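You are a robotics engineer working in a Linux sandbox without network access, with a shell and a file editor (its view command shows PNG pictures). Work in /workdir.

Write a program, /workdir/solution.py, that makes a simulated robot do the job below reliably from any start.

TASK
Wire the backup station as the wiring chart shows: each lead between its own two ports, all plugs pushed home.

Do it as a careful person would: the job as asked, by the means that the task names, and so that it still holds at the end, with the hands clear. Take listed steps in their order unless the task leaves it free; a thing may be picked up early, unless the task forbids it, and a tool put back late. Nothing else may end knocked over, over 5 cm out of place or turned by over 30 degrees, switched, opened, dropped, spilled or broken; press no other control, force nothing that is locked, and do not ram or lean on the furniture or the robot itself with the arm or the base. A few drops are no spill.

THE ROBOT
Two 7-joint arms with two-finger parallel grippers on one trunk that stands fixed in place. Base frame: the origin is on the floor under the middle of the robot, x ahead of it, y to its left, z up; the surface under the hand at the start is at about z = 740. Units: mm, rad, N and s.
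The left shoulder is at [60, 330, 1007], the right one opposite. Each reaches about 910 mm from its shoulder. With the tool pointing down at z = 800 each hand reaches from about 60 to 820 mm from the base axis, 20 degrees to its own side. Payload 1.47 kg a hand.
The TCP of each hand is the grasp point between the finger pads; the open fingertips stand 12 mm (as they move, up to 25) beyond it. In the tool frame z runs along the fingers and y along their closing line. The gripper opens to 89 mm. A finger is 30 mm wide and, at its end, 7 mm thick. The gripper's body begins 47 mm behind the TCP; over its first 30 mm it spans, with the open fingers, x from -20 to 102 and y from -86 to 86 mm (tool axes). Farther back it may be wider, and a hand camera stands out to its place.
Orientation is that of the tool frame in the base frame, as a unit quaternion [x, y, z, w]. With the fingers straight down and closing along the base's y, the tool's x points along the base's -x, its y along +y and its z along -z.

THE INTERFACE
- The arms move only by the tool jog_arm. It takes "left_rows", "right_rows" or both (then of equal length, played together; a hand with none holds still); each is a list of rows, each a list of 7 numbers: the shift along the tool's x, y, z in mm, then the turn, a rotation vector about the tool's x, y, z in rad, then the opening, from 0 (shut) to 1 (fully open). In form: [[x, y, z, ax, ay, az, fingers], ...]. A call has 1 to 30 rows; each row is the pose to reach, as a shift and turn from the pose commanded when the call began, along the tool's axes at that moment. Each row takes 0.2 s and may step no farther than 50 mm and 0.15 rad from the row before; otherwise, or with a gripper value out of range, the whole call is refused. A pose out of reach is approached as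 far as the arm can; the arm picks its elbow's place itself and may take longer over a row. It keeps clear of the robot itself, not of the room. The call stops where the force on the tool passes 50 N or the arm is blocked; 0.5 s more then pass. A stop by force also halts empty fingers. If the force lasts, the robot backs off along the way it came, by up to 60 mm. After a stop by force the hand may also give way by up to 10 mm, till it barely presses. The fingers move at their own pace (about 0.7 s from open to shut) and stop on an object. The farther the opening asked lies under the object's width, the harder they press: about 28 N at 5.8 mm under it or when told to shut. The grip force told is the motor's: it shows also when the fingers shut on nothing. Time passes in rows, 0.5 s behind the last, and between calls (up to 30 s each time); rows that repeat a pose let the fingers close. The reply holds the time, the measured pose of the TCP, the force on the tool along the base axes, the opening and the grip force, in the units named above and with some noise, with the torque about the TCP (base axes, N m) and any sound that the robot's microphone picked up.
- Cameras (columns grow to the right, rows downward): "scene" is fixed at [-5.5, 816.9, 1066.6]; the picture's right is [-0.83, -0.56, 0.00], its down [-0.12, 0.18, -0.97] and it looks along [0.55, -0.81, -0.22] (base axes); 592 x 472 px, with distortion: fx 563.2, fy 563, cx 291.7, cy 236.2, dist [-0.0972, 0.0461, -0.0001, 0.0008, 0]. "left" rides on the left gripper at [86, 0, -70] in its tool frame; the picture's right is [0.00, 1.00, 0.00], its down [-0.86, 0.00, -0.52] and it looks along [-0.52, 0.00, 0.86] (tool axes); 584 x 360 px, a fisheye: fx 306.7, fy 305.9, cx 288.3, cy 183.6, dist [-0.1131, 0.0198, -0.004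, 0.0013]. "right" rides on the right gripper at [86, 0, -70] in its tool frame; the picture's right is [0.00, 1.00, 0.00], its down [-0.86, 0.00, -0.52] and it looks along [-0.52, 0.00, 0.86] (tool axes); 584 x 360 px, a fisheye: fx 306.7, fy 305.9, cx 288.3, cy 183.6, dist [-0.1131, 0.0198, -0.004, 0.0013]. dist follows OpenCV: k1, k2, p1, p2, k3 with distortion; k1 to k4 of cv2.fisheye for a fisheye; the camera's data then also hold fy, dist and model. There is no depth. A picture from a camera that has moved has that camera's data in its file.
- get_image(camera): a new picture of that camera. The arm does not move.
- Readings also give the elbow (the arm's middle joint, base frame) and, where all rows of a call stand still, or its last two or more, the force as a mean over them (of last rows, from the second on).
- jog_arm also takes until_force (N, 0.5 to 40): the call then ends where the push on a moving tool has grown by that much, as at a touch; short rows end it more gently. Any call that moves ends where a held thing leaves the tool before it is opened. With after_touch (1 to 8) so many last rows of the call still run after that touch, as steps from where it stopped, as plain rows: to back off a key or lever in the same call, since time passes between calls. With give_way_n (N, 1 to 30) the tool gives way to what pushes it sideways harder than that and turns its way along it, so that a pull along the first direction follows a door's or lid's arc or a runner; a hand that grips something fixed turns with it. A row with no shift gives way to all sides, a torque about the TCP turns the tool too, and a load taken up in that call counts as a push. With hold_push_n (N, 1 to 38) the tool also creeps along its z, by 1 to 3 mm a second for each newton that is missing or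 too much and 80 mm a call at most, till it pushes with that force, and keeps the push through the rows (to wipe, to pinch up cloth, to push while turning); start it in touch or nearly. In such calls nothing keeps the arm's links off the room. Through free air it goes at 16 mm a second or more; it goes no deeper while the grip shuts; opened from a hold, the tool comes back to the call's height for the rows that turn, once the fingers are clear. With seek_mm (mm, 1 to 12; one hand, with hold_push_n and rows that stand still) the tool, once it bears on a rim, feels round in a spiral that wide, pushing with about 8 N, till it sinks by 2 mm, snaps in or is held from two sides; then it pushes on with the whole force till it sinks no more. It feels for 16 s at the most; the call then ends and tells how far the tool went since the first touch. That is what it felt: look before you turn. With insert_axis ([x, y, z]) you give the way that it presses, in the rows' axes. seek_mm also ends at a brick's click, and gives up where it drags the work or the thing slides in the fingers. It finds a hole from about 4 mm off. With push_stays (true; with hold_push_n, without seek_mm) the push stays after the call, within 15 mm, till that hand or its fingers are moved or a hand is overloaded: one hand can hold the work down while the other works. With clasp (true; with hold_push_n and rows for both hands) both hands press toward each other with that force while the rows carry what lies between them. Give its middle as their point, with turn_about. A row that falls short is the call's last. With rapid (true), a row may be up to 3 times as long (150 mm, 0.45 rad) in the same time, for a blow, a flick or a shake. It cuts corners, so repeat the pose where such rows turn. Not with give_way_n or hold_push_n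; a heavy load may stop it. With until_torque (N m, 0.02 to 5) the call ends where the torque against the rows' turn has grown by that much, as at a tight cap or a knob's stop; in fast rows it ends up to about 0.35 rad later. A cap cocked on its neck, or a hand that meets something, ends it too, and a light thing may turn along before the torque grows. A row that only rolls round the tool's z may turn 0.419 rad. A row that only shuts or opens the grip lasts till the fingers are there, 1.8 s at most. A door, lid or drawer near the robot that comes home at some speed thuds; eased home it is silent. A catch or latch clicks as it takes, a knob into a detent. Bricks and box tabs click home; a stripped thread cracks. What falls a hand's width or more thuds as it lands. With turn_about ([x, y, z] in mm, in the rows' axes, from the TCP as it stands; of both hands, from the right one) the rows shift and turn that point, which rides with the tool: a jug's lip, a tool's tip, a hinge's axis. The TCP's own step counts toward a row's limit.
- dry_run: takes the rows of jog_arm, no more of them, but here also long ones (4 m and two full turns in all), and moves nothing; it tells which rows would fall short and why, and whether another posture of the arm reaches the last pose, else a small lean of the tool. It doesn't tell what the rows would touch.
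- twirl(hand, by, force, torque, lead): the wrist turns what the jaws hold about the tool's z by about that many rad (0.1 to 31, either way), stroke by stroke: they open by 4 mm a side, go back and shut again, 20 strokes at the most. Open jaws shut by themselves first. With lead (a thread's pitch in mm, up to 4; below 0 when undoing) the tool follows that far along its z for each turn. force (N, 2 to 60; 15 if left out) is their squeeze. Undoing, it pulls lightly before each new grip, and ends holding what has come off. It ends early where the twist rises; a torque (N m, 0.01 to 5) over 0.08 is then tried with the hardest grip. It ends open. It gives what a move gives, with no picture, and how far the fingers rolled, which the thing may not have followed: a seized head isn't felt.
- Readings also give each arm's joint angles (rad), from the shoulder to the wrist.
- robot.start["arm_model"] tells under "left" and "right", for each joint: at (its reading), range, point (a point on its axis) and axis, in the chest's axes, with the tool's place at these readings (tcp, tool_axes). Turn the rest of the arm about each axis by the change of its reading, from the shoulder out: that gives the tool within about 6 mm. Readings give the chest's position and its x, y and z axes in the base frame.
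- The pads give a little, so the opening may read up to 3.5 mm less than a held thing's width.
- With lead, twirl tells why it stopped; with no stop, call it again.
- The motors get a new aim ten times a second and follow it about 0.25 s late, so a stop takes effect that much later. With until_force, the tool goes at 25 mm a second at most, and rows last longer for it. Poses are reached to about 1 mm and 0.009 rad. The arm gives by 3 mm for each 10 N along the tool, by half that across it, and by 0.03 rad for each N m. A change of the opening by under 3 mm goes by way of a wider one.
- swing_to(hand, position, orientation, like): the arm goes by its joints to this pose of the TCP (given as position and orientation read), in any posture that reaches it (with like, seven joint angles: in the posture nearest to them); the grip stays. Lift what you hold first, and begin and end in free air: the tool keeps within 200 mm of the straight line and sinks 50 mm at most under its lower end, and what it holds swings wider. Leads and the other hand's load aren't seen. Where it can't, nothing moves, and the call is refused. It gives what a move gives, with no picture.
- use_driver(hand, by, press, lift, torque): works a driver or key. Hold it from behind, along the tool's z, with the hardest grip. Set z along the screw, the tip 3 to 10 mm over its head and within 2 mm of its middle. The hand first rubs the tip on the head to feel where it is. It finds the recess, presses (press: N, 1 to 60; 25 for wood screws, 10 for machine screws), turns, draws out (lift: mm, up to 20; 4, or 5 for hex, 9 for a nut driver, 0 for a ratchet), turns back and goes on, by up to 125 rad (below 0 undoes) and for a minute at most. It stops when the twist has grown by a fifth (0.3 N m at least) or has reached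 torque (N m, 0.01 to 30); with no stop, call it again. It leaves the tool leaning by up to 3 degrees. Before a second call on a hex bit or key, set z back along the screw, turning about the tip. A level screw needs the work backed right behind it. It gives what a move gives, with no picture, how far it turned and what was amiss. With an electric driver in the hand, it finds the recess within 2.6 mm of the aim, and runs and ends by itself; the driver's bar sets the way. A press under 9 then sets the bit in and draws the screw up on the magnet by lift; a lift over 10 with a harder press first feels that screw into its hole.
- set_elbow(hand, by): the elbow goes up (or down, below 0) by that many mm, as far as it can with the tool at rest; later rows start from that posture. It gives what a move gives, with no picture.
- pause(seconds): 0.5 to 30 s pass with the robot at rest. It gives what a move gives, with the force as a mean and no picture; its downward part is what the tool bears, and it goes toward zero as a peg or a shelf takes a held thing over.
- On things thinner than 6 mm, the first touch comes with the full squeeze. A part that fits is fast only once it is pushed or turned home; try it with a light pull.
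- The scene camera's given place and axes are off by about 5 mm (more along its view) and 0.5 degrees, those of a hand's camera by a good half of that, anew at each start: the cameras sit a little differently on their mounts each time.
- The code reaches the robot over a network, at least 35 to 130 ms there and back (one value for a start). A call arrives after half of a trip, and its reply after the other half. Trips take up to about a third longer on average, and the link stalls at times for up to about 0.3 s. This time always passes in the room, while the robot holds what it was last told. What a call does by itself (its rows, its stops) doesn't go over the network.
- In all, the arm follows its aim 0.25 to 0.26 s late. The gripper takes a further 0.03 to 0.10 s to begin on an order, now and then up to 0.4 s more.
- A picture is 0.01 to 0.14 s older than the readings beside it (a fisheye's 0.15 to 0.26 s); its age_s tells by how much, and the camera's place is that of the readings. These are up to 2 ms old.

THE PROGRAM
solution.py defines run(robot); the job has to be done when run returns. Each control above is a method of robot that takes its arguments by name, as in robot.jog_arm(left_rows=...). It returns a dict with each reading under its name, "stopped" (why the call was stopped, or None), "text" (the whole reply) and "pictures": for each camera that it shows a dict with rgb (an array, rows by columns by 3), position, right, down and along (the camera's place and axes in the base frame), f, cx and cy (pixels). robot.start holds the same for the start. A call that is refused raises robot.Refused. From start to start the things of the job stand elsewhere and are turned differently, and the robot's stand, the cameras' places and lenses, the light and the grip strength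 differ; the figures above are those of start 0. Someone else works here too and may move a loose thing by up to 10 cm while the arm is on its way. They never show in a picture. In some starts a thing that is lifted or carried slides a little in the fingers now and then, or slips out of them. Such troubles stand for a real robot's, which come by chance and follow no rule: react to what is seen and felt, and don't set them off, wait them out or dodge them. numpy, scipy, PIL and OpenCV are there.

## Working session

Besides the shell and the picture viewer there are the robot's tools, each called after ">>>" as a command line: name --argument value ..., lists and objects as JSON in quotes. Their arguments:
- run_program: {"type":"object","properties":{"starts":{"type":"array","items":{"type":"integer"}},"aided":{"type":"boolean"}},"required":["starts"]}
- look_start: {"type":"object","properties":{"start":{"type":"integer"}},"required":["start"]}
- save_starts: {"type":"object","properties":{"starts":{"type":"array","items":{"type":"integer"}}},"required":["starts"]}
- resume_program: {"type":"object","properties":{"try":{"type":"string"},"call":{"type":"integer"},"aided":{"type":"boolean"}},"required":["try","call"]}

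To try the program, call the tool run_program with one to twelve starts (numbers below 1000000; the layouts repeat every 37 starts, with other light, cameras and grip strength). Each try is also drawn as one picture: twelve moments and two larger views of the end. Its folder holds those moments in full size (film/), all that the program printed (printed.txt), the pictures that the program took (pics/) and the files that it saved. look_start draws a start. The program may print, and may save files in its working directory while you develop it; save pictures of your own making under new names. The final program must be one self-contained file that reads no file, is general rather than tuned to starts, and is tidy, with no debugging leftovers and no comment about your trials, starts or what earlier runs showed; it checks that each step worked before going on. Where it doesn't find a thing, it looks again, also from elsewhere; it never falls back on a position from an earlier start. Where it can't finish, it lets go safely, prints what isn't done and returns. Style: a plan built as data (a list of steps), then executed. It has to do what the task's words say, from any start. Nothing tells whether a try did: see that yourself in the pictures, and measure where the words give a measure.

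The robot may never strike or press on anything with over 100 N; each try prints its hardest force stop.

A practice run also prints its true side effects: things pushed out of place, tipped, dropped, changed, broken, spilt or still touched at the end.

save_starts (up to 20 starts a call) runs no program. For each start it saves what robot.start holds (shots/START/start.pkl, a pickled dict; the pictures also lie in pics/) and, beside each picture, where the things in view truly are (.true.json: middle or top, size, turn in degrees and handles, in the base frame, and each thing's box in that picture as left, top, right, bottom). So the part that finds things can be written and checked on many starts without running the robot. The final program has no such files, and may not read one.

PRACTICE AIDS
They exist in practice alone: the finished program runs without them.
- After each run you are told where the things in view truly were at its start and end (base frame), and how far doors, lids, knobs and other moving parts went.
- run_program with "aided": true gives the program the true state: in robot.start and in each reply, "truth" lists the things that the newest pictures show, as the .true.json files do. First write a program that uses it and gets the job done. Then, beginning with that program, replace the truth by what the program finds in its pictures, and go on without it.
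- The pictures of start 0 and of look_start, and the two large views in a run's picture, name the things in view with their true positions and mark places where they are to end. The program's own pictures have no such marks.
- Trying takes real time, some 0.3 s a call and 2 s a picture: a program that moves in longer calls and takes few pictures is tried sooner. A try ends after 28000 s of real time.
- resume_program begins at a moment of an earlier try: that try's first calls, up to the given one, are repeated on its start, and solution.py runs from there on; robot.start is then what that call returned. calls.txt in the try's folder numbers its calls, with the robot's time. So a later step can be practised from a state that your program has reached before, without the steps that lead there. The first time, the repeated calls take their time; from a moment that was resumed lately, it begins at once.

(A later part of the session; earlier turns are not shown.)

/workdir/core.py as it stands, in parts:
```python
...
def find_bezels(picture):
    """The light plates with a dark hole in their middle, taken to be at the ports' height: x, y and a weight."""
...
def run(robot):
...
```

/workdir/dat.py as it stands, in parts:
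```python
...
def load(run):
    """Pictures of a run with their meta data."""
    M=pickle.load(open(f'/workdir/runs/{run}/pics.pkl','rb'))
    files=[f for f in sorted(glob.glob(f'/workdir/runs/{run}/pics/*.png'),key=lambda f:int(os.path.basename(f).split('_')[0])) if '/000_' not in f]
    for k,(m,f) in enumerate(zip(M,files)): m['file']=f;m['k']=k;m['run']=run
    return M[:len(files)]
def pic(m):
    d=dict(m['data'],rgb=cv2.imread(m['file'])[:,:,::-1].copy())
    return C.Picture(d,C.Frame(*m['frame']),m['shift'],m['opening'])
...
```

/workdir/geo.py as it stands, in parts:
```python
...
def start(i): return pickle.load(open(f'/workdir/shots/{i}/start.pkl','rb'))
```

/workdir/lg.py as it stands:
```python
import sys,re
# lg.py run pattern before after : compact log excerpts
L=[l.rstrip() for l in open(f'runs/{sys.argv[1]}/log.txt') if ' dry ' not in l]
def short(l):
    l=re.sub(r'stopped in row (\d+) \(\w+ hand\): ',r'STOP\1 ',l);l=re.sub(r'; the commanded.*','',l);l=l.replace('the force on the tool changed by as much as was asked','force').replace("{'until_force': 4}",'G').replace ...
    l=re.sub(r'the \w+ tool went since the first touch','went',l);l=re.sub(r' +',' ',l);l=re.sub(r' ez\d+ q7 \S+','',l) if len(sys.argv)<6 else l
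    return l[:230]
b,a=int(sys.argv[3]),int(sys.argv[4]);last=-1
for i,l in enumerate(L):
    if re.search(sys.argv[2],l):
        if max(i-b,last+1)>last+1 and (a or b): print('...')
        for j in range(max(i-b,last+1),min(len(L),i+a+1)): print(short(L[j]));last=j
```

View /workdir/v/a.png

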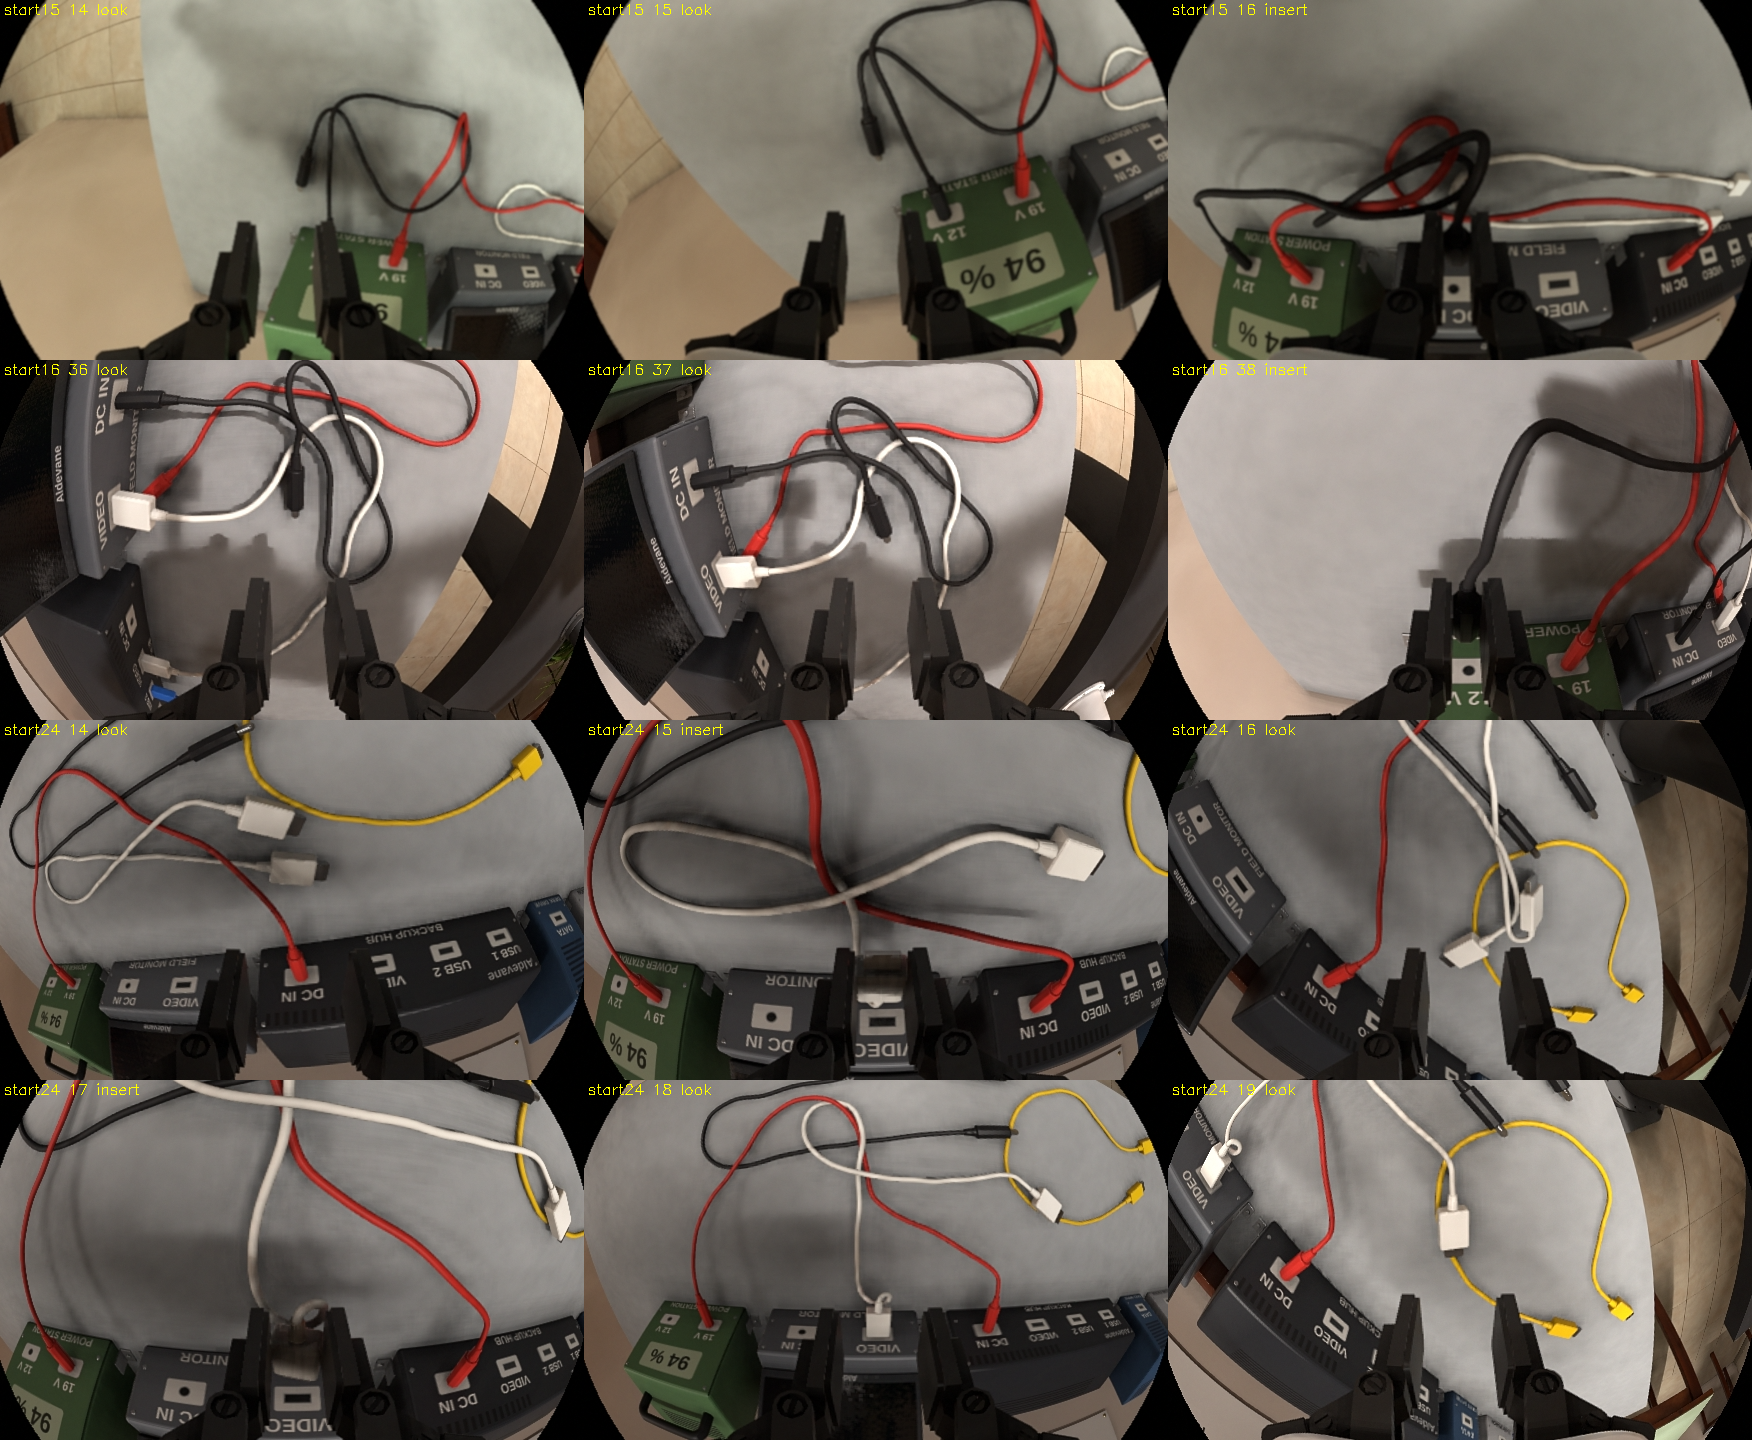

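```bash
cd /workdir; python lg.py 008_start16 'PIC 1[0-4] ' 9 3 | cut -c1-170 | head -70; python lg.py 008_start16 'PIC 38 ' 9 6 | cut -c1-170;  python dat.py 008_start16:2,5,6,9,10,11,12,13,14,15,16,17
```

```text
...
 #115 PIC 9 ['insert', 'connect']
 #116 t140.6 l [-40.6 -30.8 57.8]y0p8r0 F[-1. -0. -0.] w11.9
 #117 t141.4 l [-42.7 -31.2 57.6]y-0p8r0 F[-0. 0. 0.] w11.9
 #118 t142.2 l [-42.6 -32.2 57.5]y-0p8r0 F[-1. 0. 1.] w11.9
 #119 t146.8 l [-19.2 -33.2 58.9]y-0p5r1 F[-1. 1. -0.] w11.9 {seek4} went: [7.4, -0.3, 1.3] heard: snap STOP5 sank
 #120 t148.0 l [-19.2 -33.2 58.9]y-0p5r1 F[-0. -1. 0.] w23.1
 #121 t148.8 l [-19.6 -31.9 90.8]y-0p5r1 F[ 1. 0. -0.] w23.1
 #122 t149.6 l [-22.9 -32.7 132.8]y-0p5r1 F[ 1. -0. -1.] w23.1
 #123 t150.8 l [-105.7 -33. 168. ]y0p0r-0 F[0. 0. 0.] w23.1
 #124 PIC 10 ['look', 'connect']
connect black power station 12 V
choose_grip black@[-100.1 -74.4]/92/s0.90 power station 12 V
 #125 t155.6 l [-293.6 446. 262. ]y35p0r-0 F[ 1. -1. 0.] w23.1
...
choose_grip black@[-100.1 -74.4]/92/s0.90 power station 12 V
 !! choose_grip no grip reaches the black plug
 !! connect no grip reaches the black plug
recover
connect black monitor DC IN
choose_grip black@[-100.1 -74.4]/92/s0.90 monitor DC IN
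 -> choose_grip Grip(left [-99.7 -86.4 29.2]y92p14r0 turn0 home=[ -28. -210. 59.2]y0p14r0)
look_closely black@[-100.1 -74.4]/92/s0.90 Grip(left [-99.7 -86.4 29.2]y92p14r0 turn0 home=[ -28. -210. 59.2]y0p14r0)
 #169 t167.7 l [-100.5 -85.7 122. ]y92p6r0 F[-1. 1. -0.] w22.0
 #170 PIC 11 ['look', 'look_closely']
 -> look_closely (view,black@[-100.1 -74.4]/92/s0.90)
choose_grip black@[-100.1 -74.4]/92/s0.90 monitor DC IN
 -> choose_grip Grip(left [-99.7 -86.4 29.2]y92p14r0 turn0 home=[ -28. -210. 59.2]y0p14r0)
...
 #177 t176.9 l [-101.8 -16.6 31.1]y92p14r0 F[ 0. -0. 2.] w19.4
 #178 t181.3 l [ -99. -106.7 31.3]y92p14r-0 F[0. 1. 1.] w18.9 {'until_force': 12}
 #179 t182.2 l [ -99.5 -101.2 31.6]y92p14r-0 F[-0. -1. -0.] w19.1
 #180 t183.1 l [ -97.9 -101.9 62.4]y92p14r-0 F[-0. -0. -1.] w19.0
choose_grip black@[-100.1 -74.4]/92/s0.90 monitor DC IN
 -> choose_grip Grip(left [-99.7 -86.4 29.2]y92p14r0 turn0 home=[ -28. -210. 59.2]y0p14r0)
look_closely black@[-100.1 -74.4]/92/s0.90 Grip(left [-99.7 -86.4 29.2]y92p14r0 turn0 home=[ -28. -210. 59.2]y0p14r0)
 #182 t184.9 l [ -98.7 -102.1 93. ]y92p14r-0 F[0. 1. 0.] w22.1
 #183 t186.1 l [-100.1 -84. 124.8]y92p6r-0 F[-0. -0. 0.] w22.1
 #184 PIC 12 ['look', 'look_closely']
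 -> look_closely (view,black@[-100.1 -74.4]/93/s0.90)
choose_grip black@[-100.1 -74.4]/93/s0.90 monitor DC IN
 -> choose_grip Grip(left [-99.5 -86.3 29.2]y93p14r0 turn0 home=[ -28. -210. 59.2]y0p14r0)
...
 #190 t193.2 l [-102.2 -25.9 30.4]y93p14r0 F[-0. -0. -1.] w22.1 G
 #191 t197.1 l [ -97.1 -106.7 30.4]y93p14r0 F[ 0. -0. -0.] w22.1 {'until_force': 12}
 #192 t197.9 l [ -98.8 -101.6 29.4]y93p14r0 F[-1. -1. 1.] w22.1
 #193 t198.8 l [ -99.7 -100.7 59.4]y93p14r-0 F[-0. 0. 0.] w22.1
choose_grip black@[-100.1 -74.4]/93/s0.90 monitor DC IN
 -> choose_grip Grip(left [-99.5 -86.3 29.2]y93p14r0 turn0 home=[ -28. -210. 59.2]y0p14r0)
look_closely black@[-100.1 -74.4]/93/s0.90 Grip(left [-99.5 -86.3 29.2]y93p14r0 turn0 home=[ -28. -210. 59.2]y0p14r0)
 #195 t200.3 l [-100.7 -100.6 96.1]y93p14r-0 F[ 0. -0. -1.] w22.1
 #196 t201.4 l [-101. -86. 126.1]y93p6r-0 F[-0. 0. -0.] w22.1
 #197 PIC 13 ['look', 'look_closely']
 -> look_closely (view,black@[-100.1 -75.4]/92/s0.90)
choose_grip black@[-100.1 -75.4]/92/s0.90 monitor DC IN
 -> choose_grip Grip(left [-99.7 -87.4 29.2]y92p14r0 turn0 home=[ -28. -210. 59.2]y0p14r0)
...
 #199 t203.6 l [-100.7 -85.2 97.5]y92p14r-0 F[ 0. -1. 2.] w22.1
 #200 t204.8 l [-99.8 -85.6 47.3]y92p14r-0 F[ 0. -0. -0.] w22.1
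 #201 t205.5 l [-99.8 -87.7 46.5]y92p14r-0 F[-0. 1. -1.] w22.1
 #202 t207.9 l [-98.6 -87.4 29.6]y92p14r-0 F[1. 1. 2.] w22.3 G
 #203 t209.1 l [-97.6 -86.7 30.5]y92p15r-0 F[4. 1. 4.] w12.7
insert monitor DC IN Grip(left [-99.7 -87.4 29.2]y92p14r0 turn0 home=[ -28. -210. 59.2]y0p14r0)
 #204 t210.3 l [-99.5 -86. 94.4]y92p14r0 F[ 4. 3. -3.] w12.7
 #205 t213.3 l [ -70.2 -210.3 96. ]y-0p14r0 F[-1. -0. -0.] w12.7 heard: pop
 #206 t214.2 l [ -70. -209.4 60.7]y-0p14r0 F[-0. -0. 1.] w12.7
 #207 PIC 14 ['insert', 'connect']
 #208 t215.6 l [ -44.8 -207.9 60.1]y-0p14r0 F[-0. -1. -1.] w12.7
 #209 t216.4 l [ -43.3 -208.1 60.2]y-0p14r0 F[ 0. -0. -1.] w12.7
 #210 t220.1 l [ -22.2 -211.9 61.7]y-1p12r0 F[-2. -1. -1.] w12.7 {seek4} went: [9.5, -1.3, 2.5] heard: snap STOP5 sank
...
 #399 t477.6 r [-110.3 -171.4 42.3]y-273p8r0 F[ 1. 0. -0.] w35.7
 #400 t478.4 r [-112.3 -170.3 45.8]y-273p8r-0 F[-1. 0. -0.] w35.7
 #401 t479.1 r [-110.7 -171.4 44.7]y-273p8r0 F[-0. -0. 1.] w35.7
 #402 t481.5 r [-110.5 -170.8 29.5]y-273p8r0 F[ 1. -0. 0.] w35.7 G
 #403 t482.9 r [-110.5 -170.7 29.8]y-273p8r0 F[ 0. -0. 0.] w11.9
insert power station 12 V Grip(right [-111.5 -170.8 28.1]y-273p8r0 turn0 home=[ -25.5 -377. 58.1]y-360p8r0)
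 #404 t484.1 r [-113.1 -171.3 96.7]y-273p8r0 F[-1. -0. -1.] w11.9
 #405 t486.9 r [ -66.1 -378.3 97.1]y-360p8r0 F[-1. 1. 0.] w11.9
 #406 t487.9 r [ -66.6 -379.7 62.3]y-360p8r0 F[ 0. -0. -1.] w11.9
 #407 PIC 38 ['insert', 'connect']
 #408 t489.1 r [ -40.7 -379.8 62. ]y-360p8r0 F[-1. 0. -1.] w11.9
 #409 t489.8 r [ -41.6 -375.4 59.8]y-360p8r0 F[ 0. 0. -0.] w11.9
 #410 t490.8 r [ -42.2 -376.8 60. ]y-360p8r0 F[-1. 0. -0.] w11.9
 #411 t494.9 r [ -23. -376.3 63.5]y-360p4r0 F[-1. -0. -1.] w11.9 {seek4} went: [5.7, -0.3, 4.1] STOP5 sank
 #412 t496.1 r [ -36.4 -376.5 63.2]y-360p4r0 F[ 0. 1. -0.] w11.9
 #413 t496.8 r [ -41.1 -376.1 59.2]y-360p8r-0 F[ 0. -0. -0.] w11.9
```

View /workdir/v/a.png

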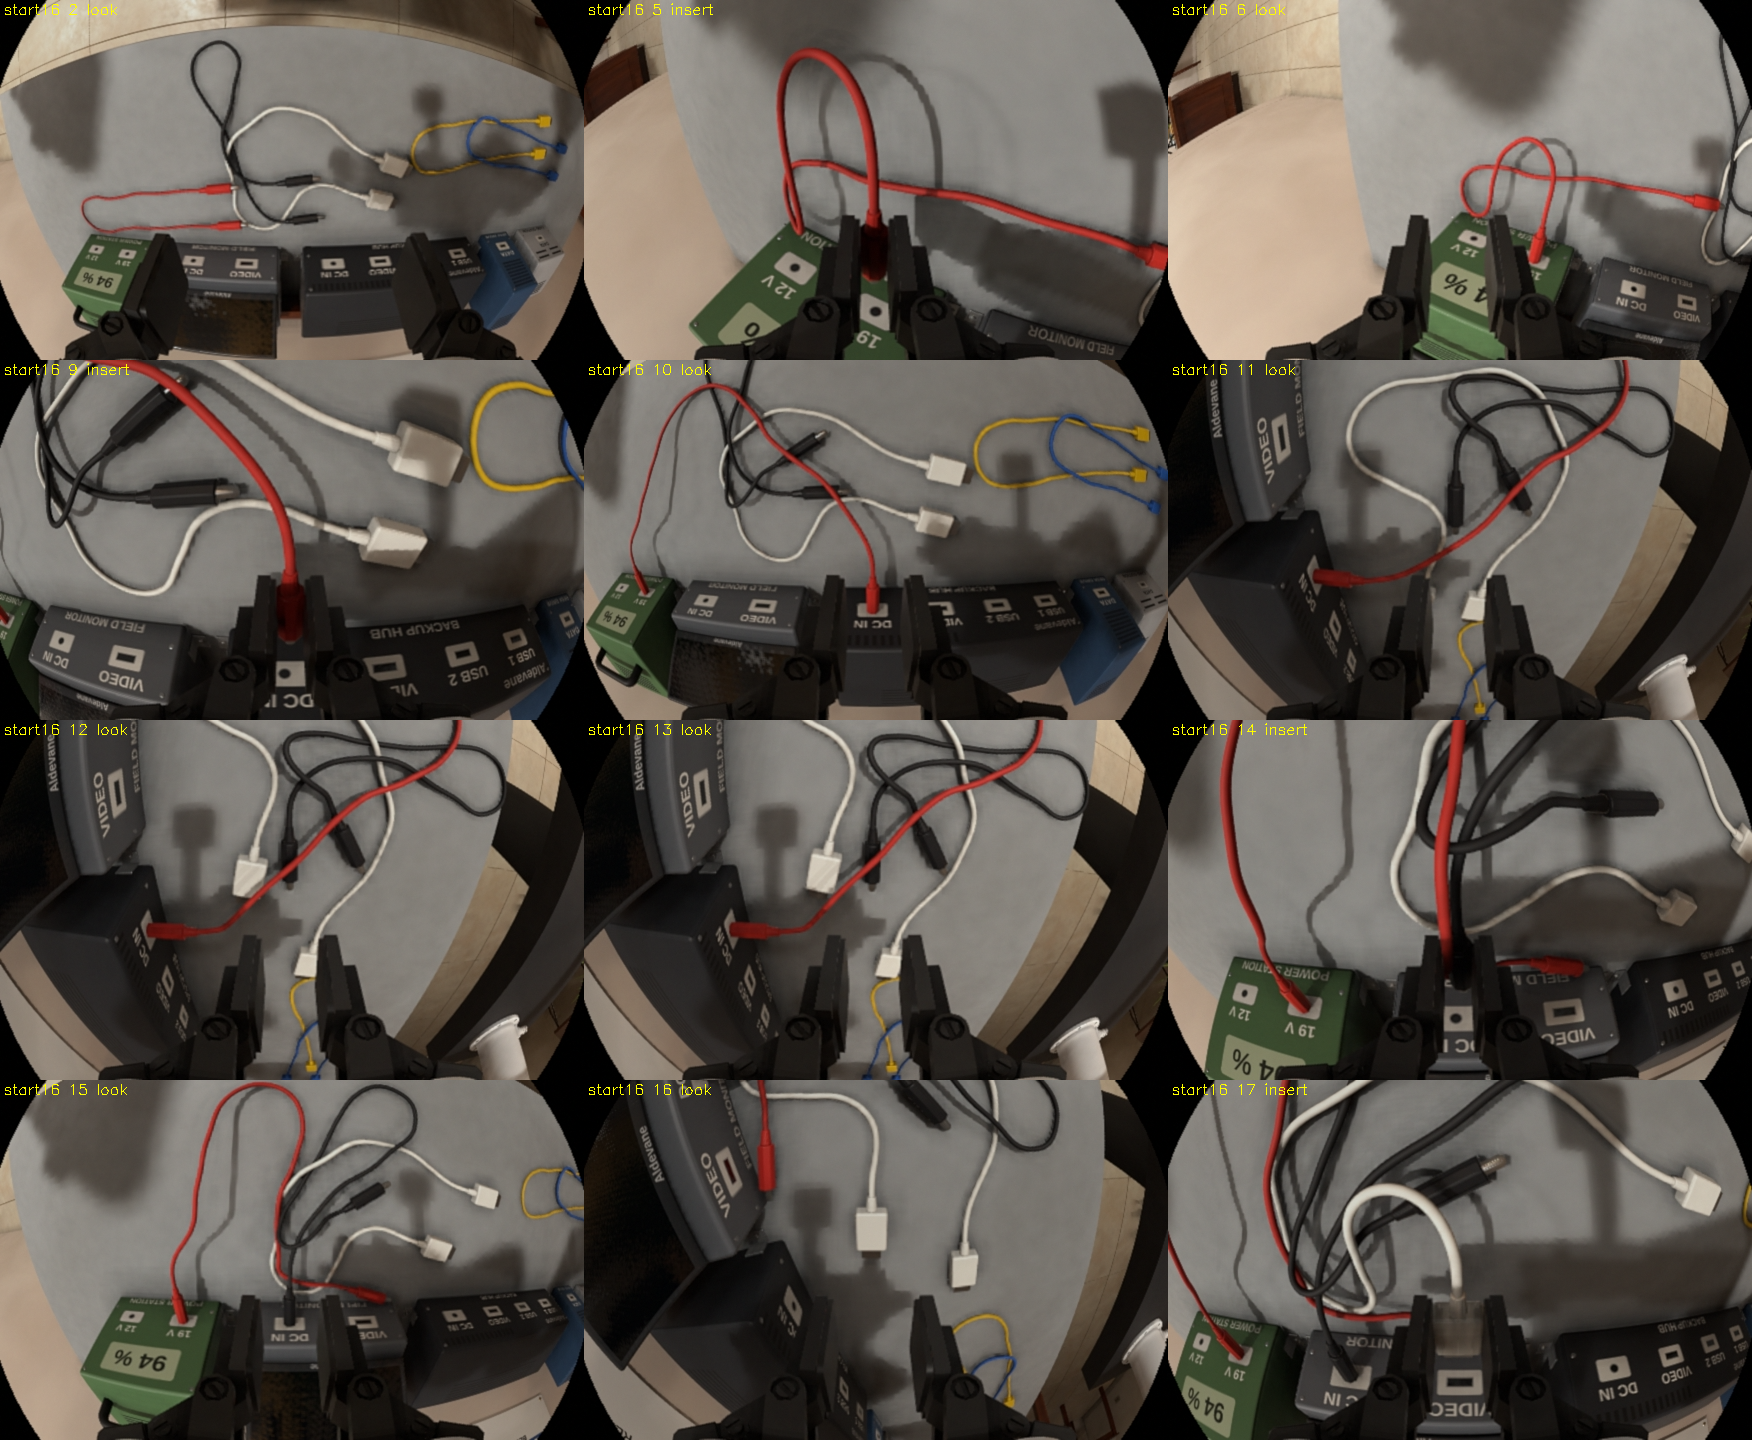

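```bash
cd /workdir; cat > t4.py <<'E'
from dat import *
from geo import start
for i in range(37):
    s=start(i)
    for h in('left','right'):
        q=s[h+'_joint angles']
        if q[6]>-1.5 or abs(q[4])>0.9 or q[5]<0.5: print(i,h,q,s[h+'_position'])
TY=np.array([375,255,153,91,29,-33,-140,-210,-314,-376])
for run,o in(('008_start0',(548.7,0)),('008_start15',(548.7,50)),('008_start16',(598.7,50)),('008_start19',(698.7,-50)),('008_start24',(698.7,-100))):
    M=load(run);R={}
    for m in M:
        m['frame']=((*o,740),0);p=pic(m)
        for x,y,w in C.find_bezels(p):
            k=abs(TY-y).argmin()
            if abs(x)<15 and abs(y-TY[k])<10: R.setdefault((m['stack'][1] if m['stack'][0]=='look' else m['stack'][0],m['hand']),[]).append((x,y-TY[k],w,abs(y-p.eye[1])<25))
    for k,v in R.items():
        v=np.array(v);print(run[4:],k,len(v),'mean',v[:,:2].mean(0),'sd',v[:,:2].std(0),'w %.4f'%v[:,2].mean(),'ahead',int(v[:,3].sum()))
E
python t4.py
```

```text
12 left [-1.077, -0.499, 0.337, 2.032, 0.159, 1.585, 2.365] [335.9, 520.5, 1122.4]
20 left [-0.946, -0.286, 0.738, 2.084, 0.201, 1.278, 2.854] [474.9, 378.2, 1025.9]
start0 ('read_chart', 'left') 4 mean [1.9 1.8] sd [1.1 0.9] w 0.0002 ahead 0
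start0 ('survey', 'left') 13 mean [-3.   2.9] sd [0.6 2.8] w 0.0005 ahead 0
start0 ('look_closely', 'left') 21 mean [-2.6 -1.2] sd [1.  1.7] w 0.0195 ahead 4
start0 ('insert', 'left') 28 mean [-3.4  0.4] sd [1.  3.4] w 0.0013 ahead 7
start0 ('connect', 'left') 26 mean [-2.   0.6] sd [0.5 2.4] w 0.0012 ahead 0
start0 ('insert', 'right') 1 mean [-3.  -1.3] sd [0. 0.] w 0.0037 ahead 1
start15 ('read_chart', 'left') 5 mean [ 2.7 -0.8] sd [1.9 0.5] w 0.0003 ahead 0
start15 ('survey', 'left') 13 mean [-1.9  2.3] sd [0.6 2.9] w 0.0005 ahead 0
start15 ('look_closely', 'left') 32 mean [-2.9 -1.4] sd [1.6 2.2] w 0.0065 ahead 2
start15 ('insert', 'left') 30 mean [-4.6 -0.7] sd [0.9 4. ] w 0.0012 ahead 7
start15 ('connect', 'left') 23 mean [-2.4  1.1] sd [0.5 2.7] w 0.0011 ahead 0
start15 ('look_closely', 'right') 5 mean [-3.4 -3.9] sd [0.8 1.5] w 0.0004 ahead 0
start15 ('insert', 'right') 4 mean [-4.7 -4. ] sd [0.3 4.1] w 0.0004 ahead 1
start15 ('search', 'left') 14 mean [-2.2  3.2] sd [1.  1.8] w 0.0003 ahead 0
start15 ('search', 'right') 37 mean [-3.3 -1.9] sd [0.6 2.3] w 0.0004 ahead 0
start16 ('read_chart', 'left') 4 mean [-1.7  0.3] sd [0.1 1.3] w 0.0002 ahead 0
start16 ('survey', 'left') 15 mean [-3.9  0.4] sd [0.7 2.3] w 0.0005 ahead 0
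start16 ('look_closely', 'left') 41 mean [-2.3 -1.9] sd [0.9 2.5] w 0.0094 ahead 1
start16 ('insert', 'left') 33 mean [-4.5 -1.3] sd [0.7 4.3] w 0.0012 ahead 7
start16 ('connect', 'left') 32 mean [-3.8 -1.4] sd [0.7 3.4] w 0.0013 ahead 0
start16 ('look_closely', 'right') 8 mean [-2.7  0. ] sd [1.1 1.9] w 0.0101 ahead 3
start16 ('insert', 'right') 1 mean [-4.5 -0.4] sd [0. 0.] w 0.0040 ahead 1
start16 ('search', 'left') 1 mean [-4.   2.4] sd [0. 0.] w 0.0002 ahead 0
start19 ('read_chart', 'left') 4 mean [-0.8  0.9] sd [1.5 1.1] w 0.0002 ahead 0
start19 ('survey', 'left') 15 mean [-3.  -1.9] sd [0.8 2.2] w 0.0004 ahead 0
start19 ('look_closely', 'left') 19 mean [-1.2 -0.6] sd [0.5 2.2] w 0.0064 ahead 1
start19 ('insert', 'left') 17 mean [-3.3 -0.9] sd [0.7 3.5] w 0.0012 ahead 4
start19 ('look_closely', 'right') 20 mean [-3.2 -2.8] sd [1.  2.5] w 0.0005 ahead 2
start19 ('insert', 'right') 12 mean [-2.9 -2.7] sd [1.1 3.6] w 0.0012 ahead 2
start19 ('connect', 'right') 12 mean [-1.2 -3.4] sd [0.6 2.5] w 0.0009 ahead 0
start19 ('connect', 'left') 14 mean [-1.7 -0.9] sd [0.4 0.9] w 0.0008 ahead 0
start24 ('read_chart', 'right') 4 mean [ 2.4 -1.1] sd [0.7 0.4] w 0.0002 ahead 0
start24 ('survey', 'left') 6 mean [-1.9  1.8] sd [1.1 0.7] w 0.0003 ahead 0
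start24 ('survey', 'right') 8 mean [-1.1 -0.8] sd [0.8 1.5] w 0.0006 ahead 0
start24 ('look_closely', 'right') 54 mean [-1.8 -1. ] sd [1.5 2.9] w 0.0038 ahead 6
start24 ('insert', 'right') 23 mean [-3.4 -2.1] sd [1.7 4.3] w 0.0009 ahead 4
start24 ('connect', 'right') 19 mean [-2. -2.] sd [1.4 2.7] w 0.0011 ahead 0
start24 ('look_closely', 'left') 5 mean [-2.5 -1.5] sd [0.8 2.1] w 0.0053 ahead 0
start24 ('insert', 'left') 12 mean [-4.5 -1.1] sd [1.5 4.1] w 0.0013 ahead 3
start24 ('connect', 'left') 4 mean [-1.6  1.3] sd [1.2 1.7] w 0.0011 ahead 0
```

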